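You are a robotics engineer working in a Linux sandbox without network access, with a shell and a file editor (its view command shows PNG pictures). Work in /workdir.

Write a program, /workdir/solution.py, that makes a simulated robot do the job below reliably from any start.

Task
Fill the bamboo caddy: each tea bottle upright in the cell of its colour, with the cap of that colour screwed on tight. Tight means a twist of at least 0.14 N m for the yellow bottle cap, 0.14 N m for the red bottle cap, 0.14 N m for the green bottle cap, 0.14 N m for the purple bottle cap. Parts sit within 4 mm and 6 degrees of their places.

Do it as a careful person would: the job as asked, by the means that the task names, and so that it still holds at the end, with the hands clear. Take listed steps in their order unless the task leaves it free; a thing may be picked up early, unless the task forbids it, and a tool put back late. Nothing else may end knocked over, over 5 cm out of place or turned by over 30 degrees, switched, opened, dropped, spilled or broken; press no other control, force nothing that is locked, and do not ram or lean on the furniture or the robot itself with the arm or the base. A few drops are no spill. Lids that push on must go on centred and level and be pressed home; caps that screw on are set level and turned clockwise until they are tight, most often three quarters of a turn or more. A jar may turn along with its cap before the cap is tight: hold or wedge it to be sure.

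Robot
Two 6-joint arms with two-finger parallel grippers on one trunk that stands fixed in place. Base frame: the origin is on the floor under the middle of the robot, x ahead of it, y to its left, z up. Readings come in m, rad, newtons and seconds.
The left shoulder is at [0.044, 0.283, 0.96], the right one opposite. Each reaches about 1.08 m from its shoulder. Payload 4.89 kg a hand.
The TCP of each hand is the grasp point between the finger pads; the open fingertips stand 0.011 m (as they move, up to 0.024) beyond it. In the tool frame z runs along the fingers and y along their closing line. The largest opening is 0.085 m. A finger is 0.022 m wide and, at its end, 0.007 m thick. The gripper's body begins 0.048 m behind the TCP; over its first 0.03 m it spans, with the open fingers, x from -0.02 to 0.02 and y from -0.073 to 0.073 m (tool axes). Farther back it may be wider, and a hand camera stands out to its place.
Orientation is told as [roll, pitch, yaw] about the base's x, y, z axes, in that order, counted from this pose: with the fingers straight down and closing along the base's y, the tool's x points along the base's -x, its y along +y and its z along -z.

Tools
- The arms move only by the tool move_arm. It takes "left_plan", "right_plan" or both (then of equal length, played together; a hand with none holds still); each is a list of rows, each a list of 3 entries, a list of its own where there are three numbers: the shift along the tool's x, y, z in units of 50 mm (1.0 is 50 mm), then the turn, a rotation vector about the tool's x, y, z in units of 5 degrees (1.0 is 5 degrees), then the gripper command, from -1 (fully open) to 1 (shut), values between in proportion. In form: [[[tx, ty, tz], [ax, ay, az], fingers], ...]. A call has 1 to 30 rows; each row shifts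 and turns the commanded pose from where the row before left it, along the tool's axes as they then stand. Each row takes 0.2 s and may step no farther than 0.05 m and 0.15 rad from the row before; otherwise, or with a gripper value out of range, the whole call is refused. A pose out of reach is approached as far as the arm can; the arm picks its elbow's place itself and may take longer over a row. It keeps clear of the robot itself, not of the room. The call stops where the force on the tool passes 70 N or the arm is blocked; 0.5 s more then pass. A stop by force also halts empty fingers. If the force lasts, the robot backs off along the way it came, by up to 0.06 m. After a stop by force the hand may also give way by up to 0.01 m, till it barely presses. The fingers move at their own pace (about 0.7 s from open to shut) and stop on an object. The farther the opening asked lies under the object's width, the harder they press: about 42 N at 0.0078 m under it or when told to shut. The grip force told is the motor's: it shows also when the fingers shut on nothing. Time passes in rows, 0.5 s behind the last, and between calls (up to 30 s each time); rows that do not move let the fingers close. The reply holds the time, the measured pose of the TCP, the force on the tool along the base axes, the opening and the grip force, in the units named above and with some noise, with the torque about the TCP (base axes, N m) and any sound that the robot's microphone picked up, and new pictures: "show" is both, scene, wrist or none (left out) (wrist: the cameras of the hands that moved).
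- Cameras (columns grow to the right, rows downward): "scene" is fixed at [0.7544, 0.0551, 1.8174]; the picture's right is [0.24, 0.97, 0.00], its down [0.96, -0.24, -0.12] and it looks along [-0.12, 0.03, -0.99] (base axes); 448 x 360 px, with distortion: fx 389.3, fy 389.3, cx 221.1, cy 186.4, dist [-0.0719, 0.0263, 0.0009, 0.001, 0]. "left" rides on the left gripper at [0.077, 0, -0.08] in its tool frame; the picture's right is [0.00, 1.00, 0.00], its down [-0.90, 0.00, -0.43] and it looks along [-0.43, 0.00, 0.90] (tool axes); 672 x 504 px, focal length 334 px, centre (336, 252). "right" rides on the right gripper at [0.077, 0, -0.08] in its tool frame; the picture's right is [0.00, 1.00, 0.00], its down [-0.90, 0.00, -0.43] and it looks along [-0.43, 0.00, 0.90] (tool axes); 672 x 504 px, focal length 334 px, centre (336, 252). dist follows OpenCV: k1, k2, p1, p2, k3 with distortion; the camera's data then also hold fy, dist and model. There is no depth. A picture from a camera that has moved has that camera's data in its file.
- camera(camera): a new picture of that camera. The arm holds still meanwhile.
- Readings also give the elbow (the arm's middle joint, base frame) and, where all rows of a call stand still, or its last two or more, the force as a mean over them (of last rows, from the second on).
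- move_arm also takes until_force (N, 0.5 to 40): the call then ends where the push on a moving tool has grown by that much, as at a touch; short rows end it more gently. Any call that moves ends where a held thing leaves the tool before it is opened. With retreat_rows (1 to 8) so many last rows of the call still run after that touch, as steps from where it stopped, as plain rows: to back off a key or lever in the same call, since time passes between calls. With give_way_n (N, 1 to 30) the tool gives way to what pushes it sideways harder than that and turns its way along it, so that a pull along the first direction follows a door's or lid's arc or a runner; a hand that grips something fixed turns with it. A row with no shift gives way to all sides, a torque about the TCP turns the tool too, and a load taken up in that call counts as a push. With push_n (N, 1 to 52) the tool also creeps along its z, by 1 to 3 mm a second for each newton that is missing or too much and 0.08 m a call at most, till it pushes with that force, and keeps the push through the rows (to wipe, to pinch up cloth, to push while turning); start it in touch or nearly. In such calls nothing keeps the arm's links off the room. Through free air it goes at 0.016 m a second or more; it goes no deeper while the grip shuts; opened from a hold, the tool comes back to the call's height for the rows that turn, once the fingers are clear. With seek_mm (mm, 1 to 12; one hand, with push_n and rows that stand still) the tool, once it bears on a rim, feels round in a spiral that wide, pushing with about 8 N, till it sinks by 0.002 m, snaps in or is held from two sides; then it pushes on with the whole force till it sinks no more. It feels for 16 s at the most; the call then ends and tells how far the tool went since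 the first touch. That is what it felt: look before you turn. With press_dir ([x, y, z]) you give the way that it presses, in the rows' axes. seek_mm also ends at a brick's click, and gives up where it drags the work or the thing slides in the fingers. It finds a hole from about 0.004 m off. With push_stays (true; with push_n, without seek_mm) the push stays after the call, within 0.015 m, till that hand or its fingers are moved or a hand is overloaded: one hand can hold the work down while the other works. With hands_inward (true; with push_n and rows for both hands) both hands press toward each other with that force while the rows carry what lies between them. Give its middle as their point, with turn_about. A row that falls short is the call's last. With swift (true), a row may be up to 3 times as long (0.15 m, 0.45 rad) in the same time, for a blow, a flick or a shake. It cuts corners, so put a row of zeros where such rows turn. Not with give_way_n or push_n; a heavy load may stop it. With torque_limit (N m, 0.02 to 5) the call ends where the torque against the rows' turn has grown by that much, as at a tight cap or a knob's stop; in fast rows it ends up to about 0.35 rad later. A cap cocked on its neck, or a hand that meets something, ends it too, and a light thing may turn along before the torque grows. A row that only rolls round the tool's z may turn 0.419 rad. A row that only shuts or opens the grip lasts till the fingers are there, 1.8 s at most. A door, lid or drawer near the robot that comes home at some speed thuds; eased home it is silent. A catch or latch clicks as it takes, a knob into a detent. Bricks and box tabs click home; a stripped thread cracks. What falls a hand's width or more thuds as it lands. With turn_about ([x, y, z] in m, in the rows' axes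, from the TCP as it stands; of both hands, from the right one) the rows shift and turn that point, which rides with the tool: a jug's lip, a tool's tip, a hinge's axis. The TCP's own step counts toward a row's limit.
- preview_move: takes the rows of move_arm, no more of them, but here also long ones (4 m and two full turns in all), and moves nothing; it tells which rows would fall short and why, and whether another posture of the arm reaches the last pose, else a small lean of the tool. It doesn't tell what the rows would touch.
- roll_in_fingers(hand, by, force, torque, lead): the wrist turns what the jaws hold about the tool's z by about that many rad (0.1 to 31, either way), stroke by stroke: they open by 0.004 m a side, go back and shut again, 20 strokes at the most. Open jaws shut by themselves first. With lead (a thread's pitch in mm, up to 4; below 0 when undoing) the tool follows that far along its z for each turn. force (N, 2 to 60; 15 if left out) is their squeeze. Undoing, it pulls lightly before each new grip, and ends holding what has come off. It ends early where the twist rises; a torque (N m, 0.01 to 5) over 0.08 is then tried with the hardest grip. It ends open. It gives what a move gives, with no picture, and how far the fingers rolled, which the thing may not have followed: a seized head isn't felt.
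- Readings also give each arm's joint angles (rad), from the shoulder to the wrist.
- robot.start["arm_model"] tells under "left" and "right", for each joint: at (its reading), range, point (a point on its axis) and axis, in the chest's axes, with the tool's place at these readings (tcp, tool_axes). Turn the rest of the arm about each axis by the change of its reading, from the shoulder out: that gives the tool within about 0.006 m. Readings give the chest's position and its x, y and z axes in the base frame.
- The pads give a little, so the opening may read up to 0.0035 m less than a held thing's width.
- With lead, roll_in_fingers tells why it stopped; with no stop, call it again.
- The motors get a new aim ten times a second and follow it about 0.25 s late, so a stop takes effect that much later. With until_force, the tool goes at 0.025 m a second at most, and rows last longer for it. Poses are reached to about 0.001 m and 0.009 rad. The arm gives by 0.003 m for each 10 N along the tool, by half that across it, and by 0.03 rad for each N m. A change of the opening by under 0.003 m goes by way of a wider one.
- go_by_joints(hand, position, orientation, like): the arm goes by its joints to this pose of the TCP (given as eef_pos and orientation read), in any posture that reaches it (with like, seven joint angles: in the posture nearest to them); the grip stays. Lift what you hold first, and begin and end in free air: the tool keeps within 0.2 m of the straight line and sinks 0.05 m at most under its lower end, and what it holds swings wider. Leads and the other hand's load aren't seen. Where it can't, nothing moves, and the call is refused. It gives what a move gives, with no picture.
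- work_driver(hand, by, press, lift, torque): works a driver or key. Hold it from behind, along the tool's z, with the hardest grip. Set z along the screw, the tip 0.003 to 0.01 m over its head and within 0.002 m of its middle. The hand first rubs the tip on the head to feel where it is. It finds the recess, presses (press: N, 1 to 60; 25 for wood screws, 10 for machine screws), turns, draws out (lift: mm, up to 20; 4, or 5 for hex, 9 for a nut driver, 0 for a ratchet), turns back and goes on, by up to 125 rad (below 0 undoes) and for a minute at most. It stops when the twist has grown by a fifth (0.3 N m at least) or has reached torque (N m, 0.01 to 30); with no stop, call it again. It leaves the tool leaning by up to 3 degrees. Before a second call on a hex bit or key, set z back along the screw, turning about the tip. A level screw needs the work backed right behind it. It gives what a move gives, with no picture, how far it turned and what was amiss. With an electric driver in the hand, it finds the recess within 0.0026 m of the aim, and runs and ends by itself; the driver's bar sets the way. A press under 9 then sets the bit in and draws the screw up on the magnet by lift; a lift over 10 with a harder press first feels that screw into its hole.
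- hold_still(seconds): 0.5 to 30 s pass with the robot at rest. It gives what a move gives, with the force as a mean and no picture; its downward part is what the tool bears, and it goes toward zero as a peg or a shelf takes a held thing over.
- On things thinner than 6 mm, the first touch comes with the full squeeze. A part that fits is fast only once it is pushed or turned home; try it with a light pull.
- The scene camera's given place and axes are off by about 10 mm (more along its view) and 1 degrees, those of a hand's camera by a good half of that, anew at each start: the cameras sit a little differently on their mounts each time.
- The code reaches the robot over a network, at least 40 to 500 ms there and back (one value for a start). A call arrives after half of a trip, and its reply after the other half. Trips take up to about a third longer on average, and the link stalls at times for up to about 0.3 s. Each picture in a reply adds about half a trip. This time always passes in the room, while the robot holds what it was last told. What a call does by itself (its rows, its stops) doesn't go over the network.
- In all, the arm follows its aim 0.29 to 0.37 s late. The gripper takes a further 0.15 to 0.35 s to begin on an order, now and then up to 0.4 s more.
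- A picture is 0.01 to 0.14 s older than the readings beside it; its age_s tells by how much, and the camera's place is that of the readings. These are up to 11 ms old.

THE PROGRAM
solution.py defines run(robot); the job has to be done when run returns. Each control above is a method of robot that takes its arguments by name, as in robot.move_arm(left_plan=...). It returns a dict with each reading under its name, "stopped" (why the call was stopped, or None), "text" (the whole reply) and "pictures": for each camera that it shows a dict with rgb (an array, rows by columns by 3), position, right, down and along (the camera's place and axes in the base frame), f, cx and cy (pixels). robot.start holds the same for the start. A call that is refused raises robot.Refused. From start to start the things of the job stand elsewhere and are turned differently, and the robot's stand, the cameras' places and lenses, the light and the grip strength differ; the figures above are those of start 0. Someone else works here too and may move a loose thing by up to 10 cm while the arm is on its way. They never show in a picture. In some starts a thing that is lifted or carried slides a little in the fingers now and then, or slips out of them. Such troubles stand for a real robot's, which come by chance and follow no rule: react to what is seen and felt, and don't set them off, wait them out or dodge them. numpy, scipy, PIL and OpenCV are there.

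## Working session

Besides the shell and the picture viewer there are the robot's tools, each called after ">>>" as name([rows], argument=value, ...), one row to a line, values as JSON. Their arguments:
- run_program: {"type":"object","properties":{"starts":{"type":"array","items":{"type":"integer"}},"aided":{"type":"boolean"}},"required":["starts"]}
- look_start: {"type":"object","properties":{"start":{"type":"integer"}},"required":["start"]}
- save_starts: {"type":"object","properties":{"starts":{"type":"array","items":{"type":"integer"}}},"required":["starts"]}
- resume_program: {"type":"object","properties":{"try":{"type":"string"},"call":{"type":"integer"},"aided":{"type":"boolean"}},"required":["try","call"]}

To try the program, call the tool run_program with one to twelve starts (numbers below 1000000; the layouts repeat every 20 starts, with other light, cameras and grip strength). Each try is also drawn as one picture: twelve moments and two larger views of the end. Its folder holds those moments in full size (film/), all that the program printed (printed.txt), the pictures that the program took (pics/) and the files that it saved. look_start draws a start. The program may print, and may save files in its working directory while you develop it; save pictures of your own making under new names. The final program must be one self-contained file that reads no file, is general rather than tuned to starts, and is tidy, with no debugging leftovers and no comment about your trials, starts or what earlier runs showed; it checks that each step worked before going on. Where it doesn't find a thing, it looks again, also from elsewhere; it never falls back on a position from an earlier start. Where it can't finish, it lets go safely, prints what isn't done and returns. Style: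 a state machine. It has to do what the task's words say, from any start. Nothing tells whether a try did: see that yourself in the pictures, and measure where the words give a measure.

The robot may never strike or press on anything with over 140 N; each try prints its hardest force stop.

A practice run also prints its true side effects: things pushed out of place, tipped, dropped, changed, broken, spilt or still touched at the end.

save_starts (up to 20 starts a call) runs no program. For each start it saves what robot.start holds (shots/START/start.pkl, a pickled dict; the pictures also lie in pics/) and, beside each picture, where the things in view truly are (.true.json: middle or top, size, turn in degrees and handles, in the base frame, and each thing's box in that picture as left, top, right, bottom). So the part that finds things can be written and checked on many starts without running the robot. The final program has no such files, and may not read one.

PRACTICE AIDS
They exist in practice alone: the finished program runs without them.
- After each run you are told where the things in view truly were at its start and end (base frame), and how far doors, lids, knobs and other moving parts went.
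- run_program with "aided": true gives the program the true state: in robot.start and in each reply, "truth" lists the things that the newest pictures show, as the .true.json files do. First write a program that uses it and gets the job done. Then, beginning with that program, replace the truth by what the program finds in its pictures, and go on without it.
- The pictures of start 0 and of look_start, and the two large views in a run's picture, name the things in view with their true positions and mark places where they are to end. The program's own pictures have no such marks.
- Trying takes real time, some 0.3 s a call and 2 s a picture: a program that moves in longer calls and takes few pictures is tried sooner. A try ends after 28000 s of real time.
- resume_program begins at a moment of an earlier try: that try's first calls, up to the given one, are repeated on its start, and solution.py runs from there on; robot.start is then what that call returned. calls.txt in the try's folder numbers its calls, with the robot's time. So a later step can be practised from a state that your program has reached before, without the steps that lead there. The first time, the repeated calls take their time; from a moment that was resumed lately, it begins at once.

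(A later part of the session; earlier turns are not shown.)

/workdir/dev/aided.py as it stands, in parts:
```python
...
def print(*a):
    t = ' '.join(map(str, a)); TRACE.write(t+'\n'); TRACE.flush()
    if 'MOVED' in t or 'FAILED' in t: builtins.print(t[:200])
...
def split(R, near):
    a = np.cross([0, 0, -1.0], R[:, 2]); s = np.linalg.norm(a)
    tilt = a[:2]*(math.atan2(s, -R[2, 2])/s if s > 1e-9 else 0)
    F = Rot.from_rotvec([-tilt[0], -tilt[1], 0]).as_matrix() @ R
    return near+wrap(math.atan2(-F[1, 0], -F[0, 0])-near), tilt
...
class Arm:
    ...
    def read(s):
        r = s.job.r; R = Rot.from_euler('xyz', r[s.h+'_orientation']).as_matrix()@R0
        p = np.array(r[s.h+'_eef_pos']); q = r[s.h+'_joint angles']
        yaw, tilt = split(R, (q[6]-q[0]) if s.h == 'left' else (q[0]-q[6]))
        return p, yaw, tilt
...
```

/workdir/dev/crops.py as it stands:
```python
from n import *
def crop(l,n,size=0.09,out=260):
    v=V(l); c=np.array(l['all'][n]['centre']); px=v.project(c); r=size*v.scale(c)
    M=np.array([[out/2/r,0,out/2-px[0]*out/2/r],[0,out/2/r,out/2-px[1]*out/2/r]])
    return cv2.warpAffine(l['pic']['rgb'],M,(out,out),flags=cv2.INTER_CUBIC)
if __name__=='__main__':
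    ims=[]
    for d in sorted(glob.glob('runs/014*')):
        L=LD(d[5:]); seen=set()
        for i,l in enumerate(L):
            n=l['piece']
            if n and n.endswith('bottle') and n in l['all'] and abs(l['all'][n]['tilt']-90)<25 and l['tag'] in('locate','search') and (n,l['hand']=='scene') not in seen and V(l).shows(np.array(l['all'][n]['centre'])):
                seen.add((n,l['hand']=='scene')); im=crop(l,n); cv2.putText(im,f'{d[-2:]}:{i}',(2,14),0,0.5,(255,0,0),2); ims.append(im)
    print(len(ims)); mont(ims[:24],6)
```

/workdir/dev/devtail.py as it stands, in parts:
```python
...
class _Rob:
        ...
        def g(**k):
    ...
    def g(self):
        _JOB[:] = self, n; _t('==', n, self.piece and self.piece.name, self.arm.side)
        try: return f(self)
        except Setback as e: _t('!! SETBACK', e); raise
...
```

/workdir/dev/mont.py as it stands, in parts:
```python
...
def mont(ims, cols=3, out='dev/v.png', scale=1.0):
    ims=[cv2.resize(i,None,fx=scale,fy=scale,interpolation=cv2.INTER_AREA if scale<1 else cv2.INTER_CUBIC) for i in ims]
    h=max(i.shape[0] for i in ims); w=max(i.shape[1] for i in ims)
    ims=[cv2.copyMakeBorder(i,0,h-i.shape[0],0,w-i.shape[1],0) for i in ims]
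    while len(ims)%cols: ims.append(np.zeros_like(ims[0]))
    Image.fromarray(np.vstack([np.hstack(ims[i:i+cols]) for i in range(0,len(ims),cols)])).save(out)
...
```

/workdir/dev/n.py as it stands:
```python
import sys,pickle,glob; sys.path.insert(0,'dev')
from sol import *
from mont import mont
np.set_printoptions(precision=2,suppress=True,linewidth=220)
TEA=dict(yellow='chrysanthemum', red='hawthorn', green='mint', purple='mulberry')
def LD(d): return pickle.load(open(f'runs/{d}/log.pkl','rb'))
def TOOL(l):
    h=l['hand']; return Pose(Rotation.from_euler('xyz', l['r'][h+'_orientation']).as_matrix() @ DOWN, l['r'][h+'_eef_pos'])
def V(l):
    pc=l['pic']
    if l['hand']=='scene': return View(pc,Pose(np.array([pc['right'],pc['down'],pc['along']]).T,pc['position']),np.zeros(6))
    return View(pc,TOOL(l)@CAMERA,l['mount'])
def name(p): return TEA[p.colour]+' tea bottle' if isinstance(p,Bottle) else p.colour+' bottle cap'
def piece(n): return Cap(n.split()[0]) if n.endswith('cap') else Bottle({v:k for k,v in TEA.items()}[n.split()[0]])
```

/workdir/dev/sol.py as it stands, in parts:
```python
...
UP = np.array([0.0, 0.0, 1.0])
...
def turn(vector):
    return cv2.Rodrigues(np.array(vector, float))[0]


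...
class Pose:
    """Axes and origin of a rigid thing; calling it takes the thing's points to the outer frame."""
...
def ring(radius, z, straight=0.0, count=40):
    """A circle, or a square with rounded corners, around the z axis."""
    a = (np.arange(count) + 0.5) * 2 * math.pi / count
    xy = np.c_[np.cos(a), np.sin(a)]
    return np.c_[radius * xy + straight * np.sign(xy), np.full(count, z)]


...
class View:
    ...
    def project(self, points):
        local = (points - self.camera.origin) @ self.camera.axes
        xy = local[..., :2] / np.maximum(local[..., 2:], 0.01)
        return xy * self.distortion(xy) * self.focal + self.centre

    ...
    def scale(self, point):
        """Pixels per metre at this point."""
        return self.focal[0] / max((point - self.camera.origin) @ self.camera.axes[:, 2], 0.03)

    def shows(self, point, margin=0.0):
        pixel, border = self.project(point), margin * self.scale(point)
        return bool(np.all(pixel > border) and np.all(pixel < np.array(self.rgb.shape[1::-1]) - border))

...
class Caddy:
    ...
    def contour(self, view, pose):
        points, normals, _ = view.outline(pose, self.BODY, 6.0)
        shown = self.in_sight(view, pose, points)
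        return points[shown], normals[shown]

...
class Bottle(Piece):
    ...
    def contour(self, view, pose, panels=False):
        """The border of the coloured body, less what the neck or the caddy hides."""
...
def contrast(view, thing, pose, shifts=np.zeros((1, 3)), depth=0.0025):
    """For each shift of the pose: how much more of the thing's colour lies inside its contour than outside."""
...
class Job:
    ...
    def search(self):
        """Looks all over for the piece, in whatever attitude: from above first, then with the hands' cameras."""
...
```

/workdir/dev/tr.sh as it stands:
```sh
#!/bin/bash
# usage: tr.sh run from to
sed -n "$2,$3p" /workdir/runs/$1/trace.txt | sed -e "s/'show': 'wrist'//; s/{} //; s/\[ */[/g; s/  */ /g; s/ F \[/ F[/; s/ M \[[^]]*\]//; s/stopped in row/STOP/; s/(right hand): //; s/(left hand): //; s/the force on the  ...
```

```bash
cd /workdir; for r in 61 64 67 70 73 76 78; do echo "### $r"; grep -B7 "cap has moved\|down to the .* cap\|cap is not where\|cap cannot" runs/014_start$r/trace.txt | grep "find.*cap\|fit.*cap\|SETB\|STOP\|stopped" | sed -e "s/'show': 'wrist'//; s/{} //; s/\[ */[/g; s/  */ /g; s/ M \[[^]]*\]//; s/stopped in row/STOP/; s/(right hand): //; s/the force on the tool//" | cut -c1-130 | head -9; done
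```

```text
### 61
 fit purple cap 0.88 at [0.7191 -0.0993 0.8213] tilt 90.0 brg -104 err [0.1 -0.3 1.3] true tilt 90 yaw -14.0
 find purple cap 0.51 at [0.72 -0.0962 0.8161] tilt 0.4 err [1. 2.8 -3.9] true tilt 90 yaw -14.0
!! SETBACK the purple cap has moved
### 64
 753.7 r n10 {'until_force': 4} [0.7307, -0.0765, 0.8586] [-0.005, 0.03, -2.333] F [-3.5, 0.4, 8.7] w 0.0538 STOP 3  changed by as
!! SETBACK the green cap cannot be gripped where it is
 find purple cap 1.0 at [0.7433 -0.2313 0.8163] tilt 0.1 err [-0.7 -0.3 -0.7] true tilt 0 yaw -89.0
 find green cap 0.77 at [0.7175 -0.0584 0.8601] tilt 179.6 err [-0.5 -0.4 4.1] true tilt 135 yaw 46.0
 fit green cap 0.31 at [0.7155 -0.0557 0.8591] tilt 179.6 err [-2.5 2.3 3.1] true tilt 135 yaw 46.0
 find green cap 0.29 at [0.7252 -0.029 0.8139] tilt 0.1 err [7.2 29. -42.1] true tilt 135 yaw 46.0
!! SETBACK the green cap has moved
 find purple cap 0.99 at [0.7437 -0.232 0.8157] tilt 0.2 err [-0.3 -1. -1.3] true tilt 0 yaw -89.0
 find green cap 0.85 at [0.7174 -0.0586 0.8609] tilt 0.5 err [-0.6 -0.6 4.9] true tilt 135 yaw 46.0
### 67
 fit red cap 0.0 at [0.5927 0.0863 0.809 ] tilt 179.6 err [17.7 -81.7 -0. ] true tilt 180 yaw -21.0
 find red cap 0.91 at [0.5754 0.1649 0.8124] tilt 178.3 err [0.4 -3.1 3.4] true tilt 180 yaw -21.0
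!! SETBACK the red cap has moved
### 70
 751.0 r n7 {'until_force': 4} [0.6829, -0.094, 0.8301] [0.011, -0.005, 1.981] F [-0.9, -0.2, 0.3] w 0.0395 STOP 5  changed by as 
!! SETBACK the purple cap cannot be gripped where it is
 find purple cap 0.99 at [0.6825 -0.094 0.8151] tilt 178.5 err [-0.5 0. 6.1] true tilt 180 yaw -127.0
 find yellow cap 0.91 at [0.7 -0.1466 0.8332] tilt 179.5 err [-5. 3.4 24.2] true tilt 180 yaw 158.0
 fit yellow cap 0.3 at [0.7019 -0.1482 0.8328] tilt 179.0 err [-3.1 1.8 23.8] true tilt 180 yaw 158.0
 find yellow cap 0.87 at [0.7039 -0.1492 0.8125] tilt 179.6 err [-1.1 0.8 3.5] true tilt 180 yaw 158.0
!! SETBACK the yellow cap has moved
 find purple cap 0.98 at [0.6827 -0.0939 0.8147] tilt 178.3 err [-0.3 0.1 5.7] true tilt 180 yaw -127.0
 find yellow cap 0.92 at [0.6997 -0.1469 0.8334] tilt 179.5 err [-5.3 3.1 24.4] true tilt 180 yaw 158.0
### 73
 find yellow cap 0.32 at [0.9161 0.115 0.8154] tilt 0.1 err [296.1 332. -5.6] true tilt 90 yaw -99.0
 find purple cap 0.93 at [0.6695 -0.0633 0.8331] tilt 179.0 err [-3.5 -1.3 24.1] true tilt 180 yaw 61.0
 fit purple cap 0.28 at [0.6703 -0.0627 0.8324] tilt 178.7 err [-2.7 -0.7 23.4] true tilt 180 yaw 61.0
 find purple cap 0.86 at [0.6721 -0.0624 0.8125] tilt 179.8 err [-0.9 -0.4 3.5] true tilt 180 yaw 61.0
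!! SETBACK the purple cap has moved
 find yellow cap 0.34 at [0.9076 0.1177 0.815 ] tilt 0.2 err [287.6 334.7 -6. ] true tilt 90 yaw -99.0
 find purple cap 0.91 at [0.6695 -0.0635 0.8332] tilt 179.1 err [-3.5 -1.5 24.2] true tilt 180 yaw 61.0
 fit purple cap 0.29 at [0.67 -0.0627 0.8322] tilt 178.6 err [-3. -0.7 23.2] true tilt 180 yaw 61.0
 find purple cap 0.87 at [0.6719 -0.0622 0.8124] tilt 179.8 err [-1.1 -0.2 3.4] true tilt 180 yaw 61.0
### 76
 fit green cap 0.9 at [0.5768 -0.0181 0.823 ] tilt 91.1 brg -83 err [0.8 -1.1 2. ] true tilt 90 yaw 8.0
 find green cap 0.6 at [0.576 -0.0119 0.8158] tilt 0.7 err [-0. 5.1 -5.2] true tilt 90 yaw 8.0
!! SETBACK the green cap has moved
 find red cap 0.94 at [0.5992 0.0155 0.8143] tilt 178.9 err [-0.8 0.5 5.3] true tilt 180 yaw -110.0
 fit red cap 0.78 at [0.5986 0.0142 0.8115] tilt 179.8 err [-1.4 -0.8 2.5] true tilt 180 yaw -110.0
 725.8 l n6 {'until_force': 6} [0.5989, 0.0146, 0.8443] [0.0, -0.002, 0.78] F [0.0, 0.2, 0.5] w 0.0583 STOP 5 (left hand):  change
!! SETBACK the hand met something on its way down to the red cap
 find yellow cap 0.98 at [0.5768 -0.0998 0.8151] tilt 0.5 err [-0.2 -0.8 -1.9] true tilt 0 yaw -94.0
 find red cap 0.79 at [0.599 0.0149 0.8145] tilt 179.6 err [-1. -0.1 5.5] true tilt 180 yaw -110.0
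### 78
 find green cap 0.59 at [0.5153 0.056 0.8151] tilt 0.4 err [-1.7 -0. 6.1] true tilt 0 yaw -168.0
 find yellow cap 0.92 at [0.4969 0.0505 0.8336] tilt 1.0 err [-2.1 0.5 14.6] true tilt 40 yaw -70.0
 fit yellow cap 0.59 at [0.4968 0.0516 0.8247] tilt 1.4 err [-2.2 1.6 5.7] true tilt 40 yaw -70.0
 find yellow cap 0.73 at [0.4995 0.0498 0.8195] tilt 1.0 err [0.5 -0.2 0.5] true tilt 40 yaw -70.0
!! SETBACK the yellow cap has moved
 find yellow cap 0.68 at [0.4984 0.0493 0.8164] tilt 1.2 err [-0.6 -0.7 -2.6] true tilt 40 yaw -70.0
 find green cap 0.6 at [0.5158 0.0561 0.8151] tilt 0.2 err [-1.2 0.1 6.1] true tilt 0 yaw -168.0
 find yellow cap 0.6 at [0.4984 0.0498 0.8158] tilt 0.8 err [-0.6 -0.2 -3.2] true tilt 40 yaw -70.0
 find green cap 0.54 at [0.5115 0.0533 0.8336] tilt 0.1 err [-5.5 -2.7 24.6] true tilt 0 yaw -168.0
```

```bash
cd /workdir; cat > dev/c2.py <<'EOF'
from crops import *
ims=[]
for d in sorted(glob.glob('runs/014*')):
    L=LD(d[5:]); seen=set()
    for i,l in enumerate(L):
        n=l['piece']
        if n and n.endswith('cap') and n in l['all'] and l['all'][n]['tilt']>20 and l['hand']!='scene' and V(l).shows(np.array(l['all'][n]['centre'])):
            k=(n,l['tag'],bool(l['held']),round(l['all'][n]['tilt']/45))
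            if k in seen: continue
            seen.add(k); im=crop(l,n,0.045,190); cv2.putText(im,f"{d[-2:]}:{i} {l['tag'][:4]} {l['all'][n]['tilt']}",(2,14),0,0.5,(255,255,0),1); ims.append(im)
print(len(ims)); mont(ims[:48],8)
EOF
python dev/c2.py
```

```text
81
```

View /workdir/dev/v.png

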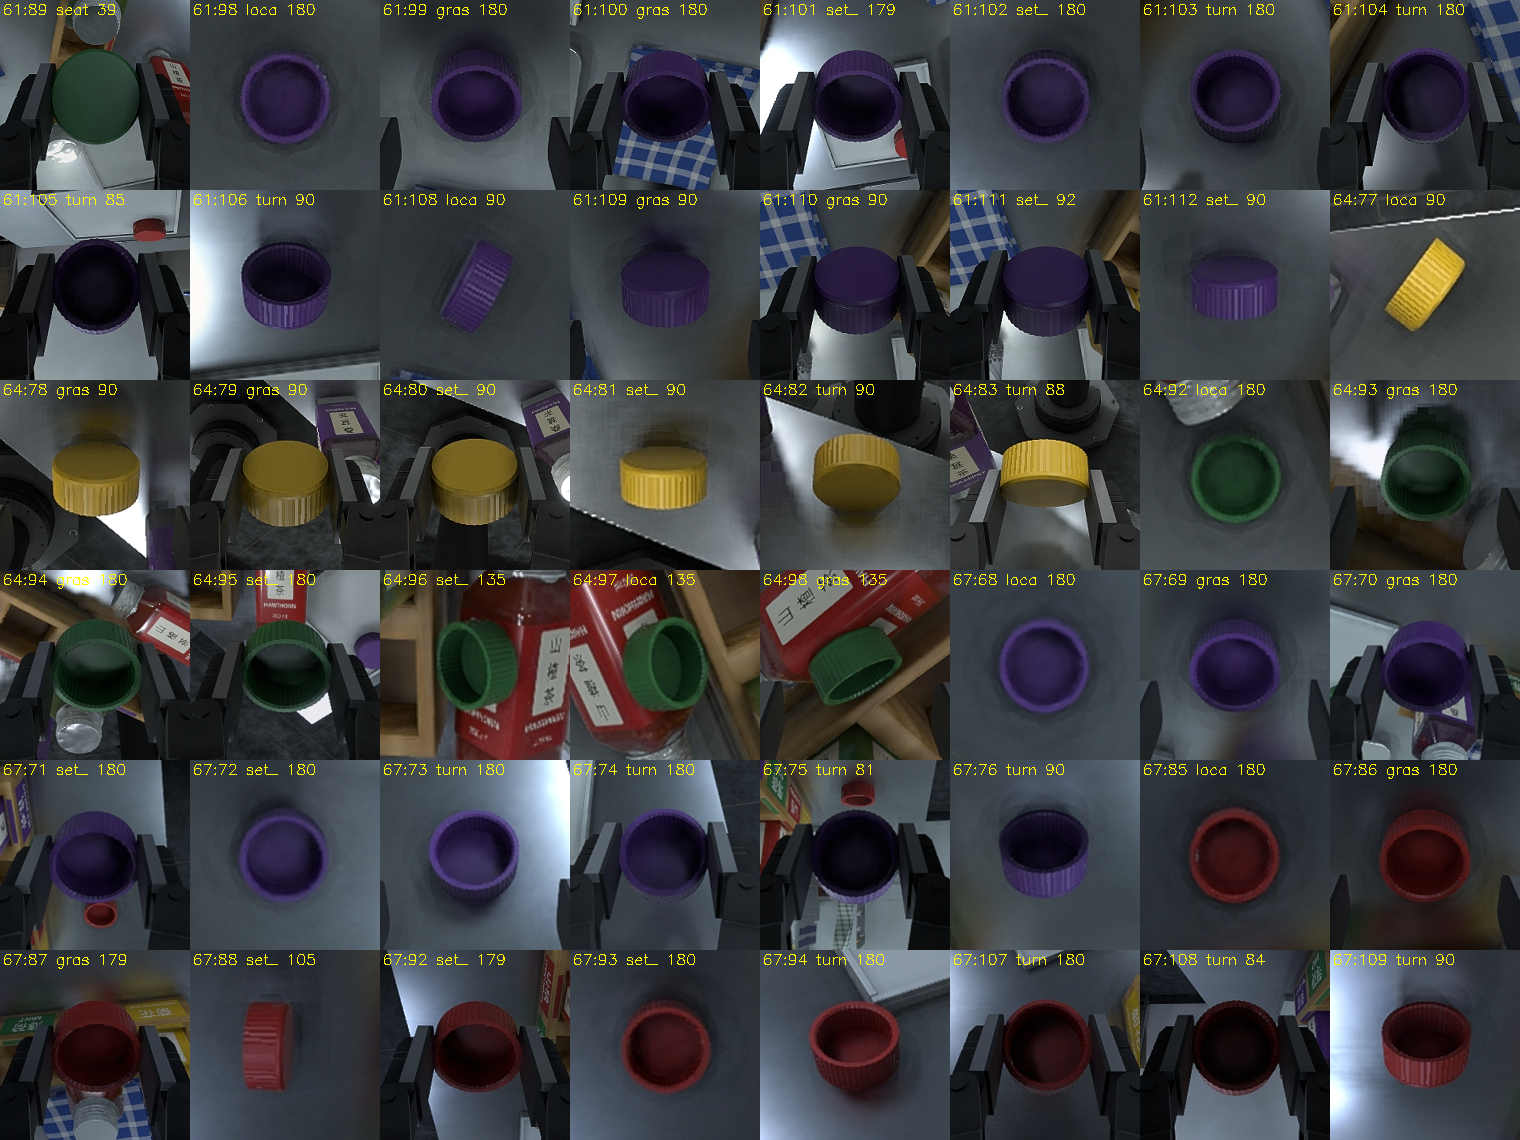

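```bash
cd /workdir; cat > dev/slips.py <<'EOF'
import sys,re,glob
for d in sorted(sum((glob.glob(f'runs/{a}*') for a in sys.argv[1:]),[])):
    T=open(d+'/trace.txt').read().split('\n'); st=''
    for i,t in enumerate(T):
        if t.startswith('=='): st=t.split()[1]
        m=re.match(r'!! SETBACK the (\w+ \w+) slipped out',t)
        if not m: continue
        mv=next(x for x in T[i::-1] if re.match(r' *[\d.]+ [lr] n',x)); p=re.search(r'\} (\[.*?\])',mv).group(1)
        nx=[x for x in T[i:i+60] if re.search(f'(find|fit) {m.group(1)} ',x) and 'true' in x][:2]
        o=''
        if nx:
            x=nx[-1]; a,e=[list(map(float,g.split())) for g in re.findall(r'\[(.*?)\]',x)[:2]]
            o=f"-> {[round(u-v/1000,3) for u,v in zip(a,e)]} {x[x.index('true'):]}"
        print(d[5:],i,st,m.group(1),re.sub(' +',' ',p),re.search(r' n\d+',mv).group(0),(re.search(r'row \d+',mv) or [''])[0],o)
EOF
python dev/slips.py 013 014; n=$(grep -n "picture 89$" runs/014_start61/trace.txt | cut -d: -f1); dev/tr.sh 014_start61 $((n-12)) $((n+24))
```

```text
013_start50 56 grasp red bottle [0.772, 0.2875, 1.0113]  n10 row 8 -> [0.769, 0.286, 0.872] true tilt 0
013_start50 470 grasp green cap [0.7889, -0.2434, 0.9823]  n10 row 9 -> [0.753, -0.168, 0.809] true tilt 180
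013_start55 297 grasp yellow cap [0.6656, -0.1912, 0.9772]  n10 row 9 -> [0.666, -0.194, 0.817] true tilt 0
014_start61 189 grasp yellow bottle [0.7311, -0.1215, 0.9663]  n10 row 8 -> [0.729, -0.123, 0.824] true tilt 90 yaw 87.0
014_start61 211 grasp yellow bottle [0.7241, -0.1038, 0.9836]  n10 row 10 -> [0.724, -0.105, 0.824] true tilt 90 yaw 94.0
014_start67 56 grasp yellow bottle [0.7221, 0.2784, 1.0064]  n10 row 7 -> [0.722, 0.28, 0.872] true tilt 0 yaw -148.0
014_start67 263 recover green bottle [0.5551, -0.0785, 1.0295]  n10 row 10 -> [0.495, -0.269, 0.024] true tilt 90 yaw 119.0
014_start67 499 seat purple cap [0.6609, -0.0974, 1.0176]  n11 row 10 -> [0.65, -0.275, 0.817] true tilt 0 yaw -17.0
014_start67 524 set_down red cap [0.5912, 0.0869, 0.9897]  n13  -> [0.623, 0.081, 0.809] true tilt 180 yaw 66.0
014_start70 80 grasp green bottle [0.7959, 0.1969, 1.0066]  n10 row 7 -> [0.797, 0.198, 0.872] true tilt 0 yaw 30.0
014_start70 165 grasp purple bottle [0.6828, 0.0571, 1.0046]  n10 row 7 -> [0.683, 0.057, 0.864] true tilt 0 yaw 8.0
014_start70 212 grasp green bottle [0.7369, -0.0157, 1.005]  n10 row 7 -> [0.769, 0.063, 0.824] true tilt 90 yaw -112.0
014_start73 662 recover yellow cap [0.7017, 0.0042, 0.9854]  n4  -> [0.62, -0.217, 0.821] true tilt 90 yaw -99.0
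014_start78 56 grasp green bottle [0.5942, 0.2989, 1.0251]  n10 row 8 -> [0.597, 0.309, 0.872] true tilt 0 yaw 98.0
014_start78 537 seat yellow cap [0.5762, 0.192, 1.0086]  n7 row 3 -> [0.641, 0.191, 0.809] true tilt 180 yaw 14.0
 561.5 r n6 {'until_force': 6} [0.7284, -0.2297, 0.8354] [0.002, -0.003, 0.004] F[0.3, -0.4, -0.8] w 0.0581 
 563.7 r n1 [0.7288, -0.2294, 0.8353] [-0.002, 0.0, 0.004] F[0.2, -0.2, -0.7] w 0.041 
 566.5 r n10 [0.7278, -0.2296, 0.9904] [-0.002, 0.0, 0.004] F[-0.2, 0.0, -0.3] w 0.041 
  (pic 88)
 grip True [-0.0001 0.0003 0.0273] [0.5 -0.6 0. ] at [0.7278 -0.2295 0.9721] tilt 0.7 err [-0.2 0.5 0.1] true tilt 0 yaw -92.0
 572.0 r n19 [0.5676, 0.0882, 0.9904] [-0.002, 0.002, -2.197] F[0.2, 0.4, -0.3] w 0.041 
 574.0 r n11 [0.5691, 0.0905, 0.952] [-0.017, 0.665, -2.196] F[-0.2, 1.1, 6.0] w 0.041 STOP 7  passed its limit at 94 N (the reading
== recover green cap right
 575.4 r n3 [0.57, 0.0891, 0.9892] [-0.012, 0.66, -2.192] F[-1.2, -0.3, -1.1] w 0.041 
== deliver green cap right
== seat green cap right
 581.9 r n28 [0.5961, -0.0593, 1.0206] [0.005, 0.0, 1.184] F[-0.1, -0.2, 0.8] w 0.041 
  (pic 89)
 fit green bottle 0.66 at [0.5958 -0.0584 0.8739] tilt 0.0 err [-0.2 -0.4 -0.1] true tilt 0 yaw 54.0
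 grip True [-0.0042 0.0003 0.0192] [0.1 -30.4 0. ] at [0.5957 -0.0595 1.0092] tilt 30.4 err [-1.3 -2.5 1.2] true tilt 39 yaw -22.0
 584.6 r n7 [0.5985, -0.0537, 0.9653] [-0.007, 0.534, 1.183] F[-0.9, 0.1, 0.2] w 0.0404 
  (pic 90)
 grip True [-0.0064 0.0006 0.0169] [1.1 -36.1 0. ] at [0.5966 -0.0572 0.9564] tilt 5.5 err [-0.4 -0.2 1.4] true tilt 4 yaw -22.0
 586.1 r n2 [0.5978, -0.0532, 0.9616] [-0.019, 0.63, 1.182] F[1.0, 0.3, -0.3] w 0.0404 
 587.2 r n1 [0.5977, -0.0532, 0.9617] [-0.019, 0.63, 1.18] F[0.1, 1.0, -0.9] w 0.0404 
 588.2 r n1 [0.5985, -0.0542, 0.9607] [-0.019, 0.63, 1.18] F[0.1, -0.3, -1.0] w 0.0404 
 590.3 r n8 {'until_force': 4} [0.5977, -0.0544, 0.9486] [-0.014, 0.628, 1.183] F[-1.9, -0.4, 0.6] w 0.0404 STOP 7  changed by as much as was asked; t
 592.0 r n1 [0.5989, -0.0541, 0.9485] [-0.025, 0.627, 1.176] F[-0.4, -0.2, -0.7] w 0.0559 
 593.8 r n5 [0.5954, -0.0581, 0.9585] [-0.01, 0.003, 1.182] F[-0.3, 0.7, 0.2] w 0.0559 
 596.4 r n1 [0.5957, -0.0581, 0.9587] [-0.01, 0.002, 1.182] F[-0.1, 0.5, -0.3] w 0.0407 
== screw green cap right
 599.5 r n11 {'push_n': 5, 'torque_limit': 0.08} [0.5955, -0.0587, 0.9573] [0.007, -0.002, -2.414] F[-1.0, -2.1, 4.2] w 0.0407 
 601.4 r n1 [0.596, -0.0587, 0.9573] [0.005, -0.003, -2.417] F[0.9, -0.2, -0.1] w 0.0564 
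 605.3 r n15 [0.5955, -0.0591, 0.9574] [0.004, 0.003, -3.096] F[-0.3, -0.1, -0.5] w 0.0564 
 607.6 r n1 [0.5956, -0.0591, 0.9574] [0.004, 0.003, -3.096] F[-0.3, -0.5, 0.2] w 0.0407 
 611.7 r n16 {'push_n': 5, 'torque_limit': 0.08} [0.5955, -0.0596, 0.955] [0.002, -0.002, -2.218] F[-1.5, -0.7, 4.6] w 0.0407 
 613.0 r n2 {'push_n': 5, 'torque_limit': 0.08} [0.5951, -0.0597, 0.9548] [0.002, 0.002, -2.414] F[-0.4, -0.7, 4.7] w 0.0407 
 614.8 r n1 [0.595, -0.0598, 0.9548] [0.002, 0.002, -2.417] F[0.6, -0.4, 0.7] w 0.0556 
 618.7 r n15 [0.5949, -0.0594, 0.9539] [0.0, 0.005, -3.096] F[-0.8, 0.4, -0.1] w 0.0556 
 620.4 r n1 [0.5948, -0.0592, 0.954] [0.0, 0.005, -3.096] F[0.9, 0.1, 2.8] w 0.0408 
 626.3 r n30 {'push_n': 5, 'torque_limit': 0.08} [0.5956, -0.0593, 0.9526] [0.0, -0.002, 0.117] F[1.1, 0.6, 0.7] w 0.0408 STOP 26 the torque grew by t
 628.1 r n5 {'push_n': 5} [0.5957, -0.0593, 0.9525] [0.0, 0.0, 0.075] F[0.0, -0.2, 4.1] w 0.0408 
```

```bash
cd /workdir; cat > dev/c3.py <<'EOF'
from crops import *
FULL=np.vstack([ring(0.0045,0.003,0.0175),Bottle.BODY,ring(0.0055,0.097,0.0178),ring(0.0165,0.108)])
def truth_pose(v,pc,t):
    best=None
    for k in range(4):
        R=turn((math.radians(t['yaw'])+k*math.pi/2)*UP)@turn((0,math.radians(t['tilt']),0))
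        p=Pose(R,np.array(t['centre'])-R@pc.middle)
        s=contrast(v,pc,p)[0]
        if best is None or s>best[0]: best=(s,p)
    return best[1]
if __name__=='__main__':
  Bottle.BODY=FULL
  ims=[]
  for d,i in (('61',34),('62',37),('64',33),('67',34),('73',41),('78',34)):
    l=LD('014_start'+d)[i]; n=l['piece']; pc=piece(n); v=V(l); t=l['all'][n]; p=truth_pose(v,pc,t)
    c=np.array(t['centre']); px=v.project(c); r=0.08*v.scale(c); out=500; k=out/2/r
    im=crop(l,n,0.08,out); pts,_=pc.contour(v,p,True)
    for q in (v.project(p(pts))-px)*k+out/2: cv2.circle(im,tuple(int(x) for x in q),1,(0,255,255),-1)
    ims.append(im)
  mont(ims,3)
EOF
python dev/c3.py
```

```text
(no output)
```

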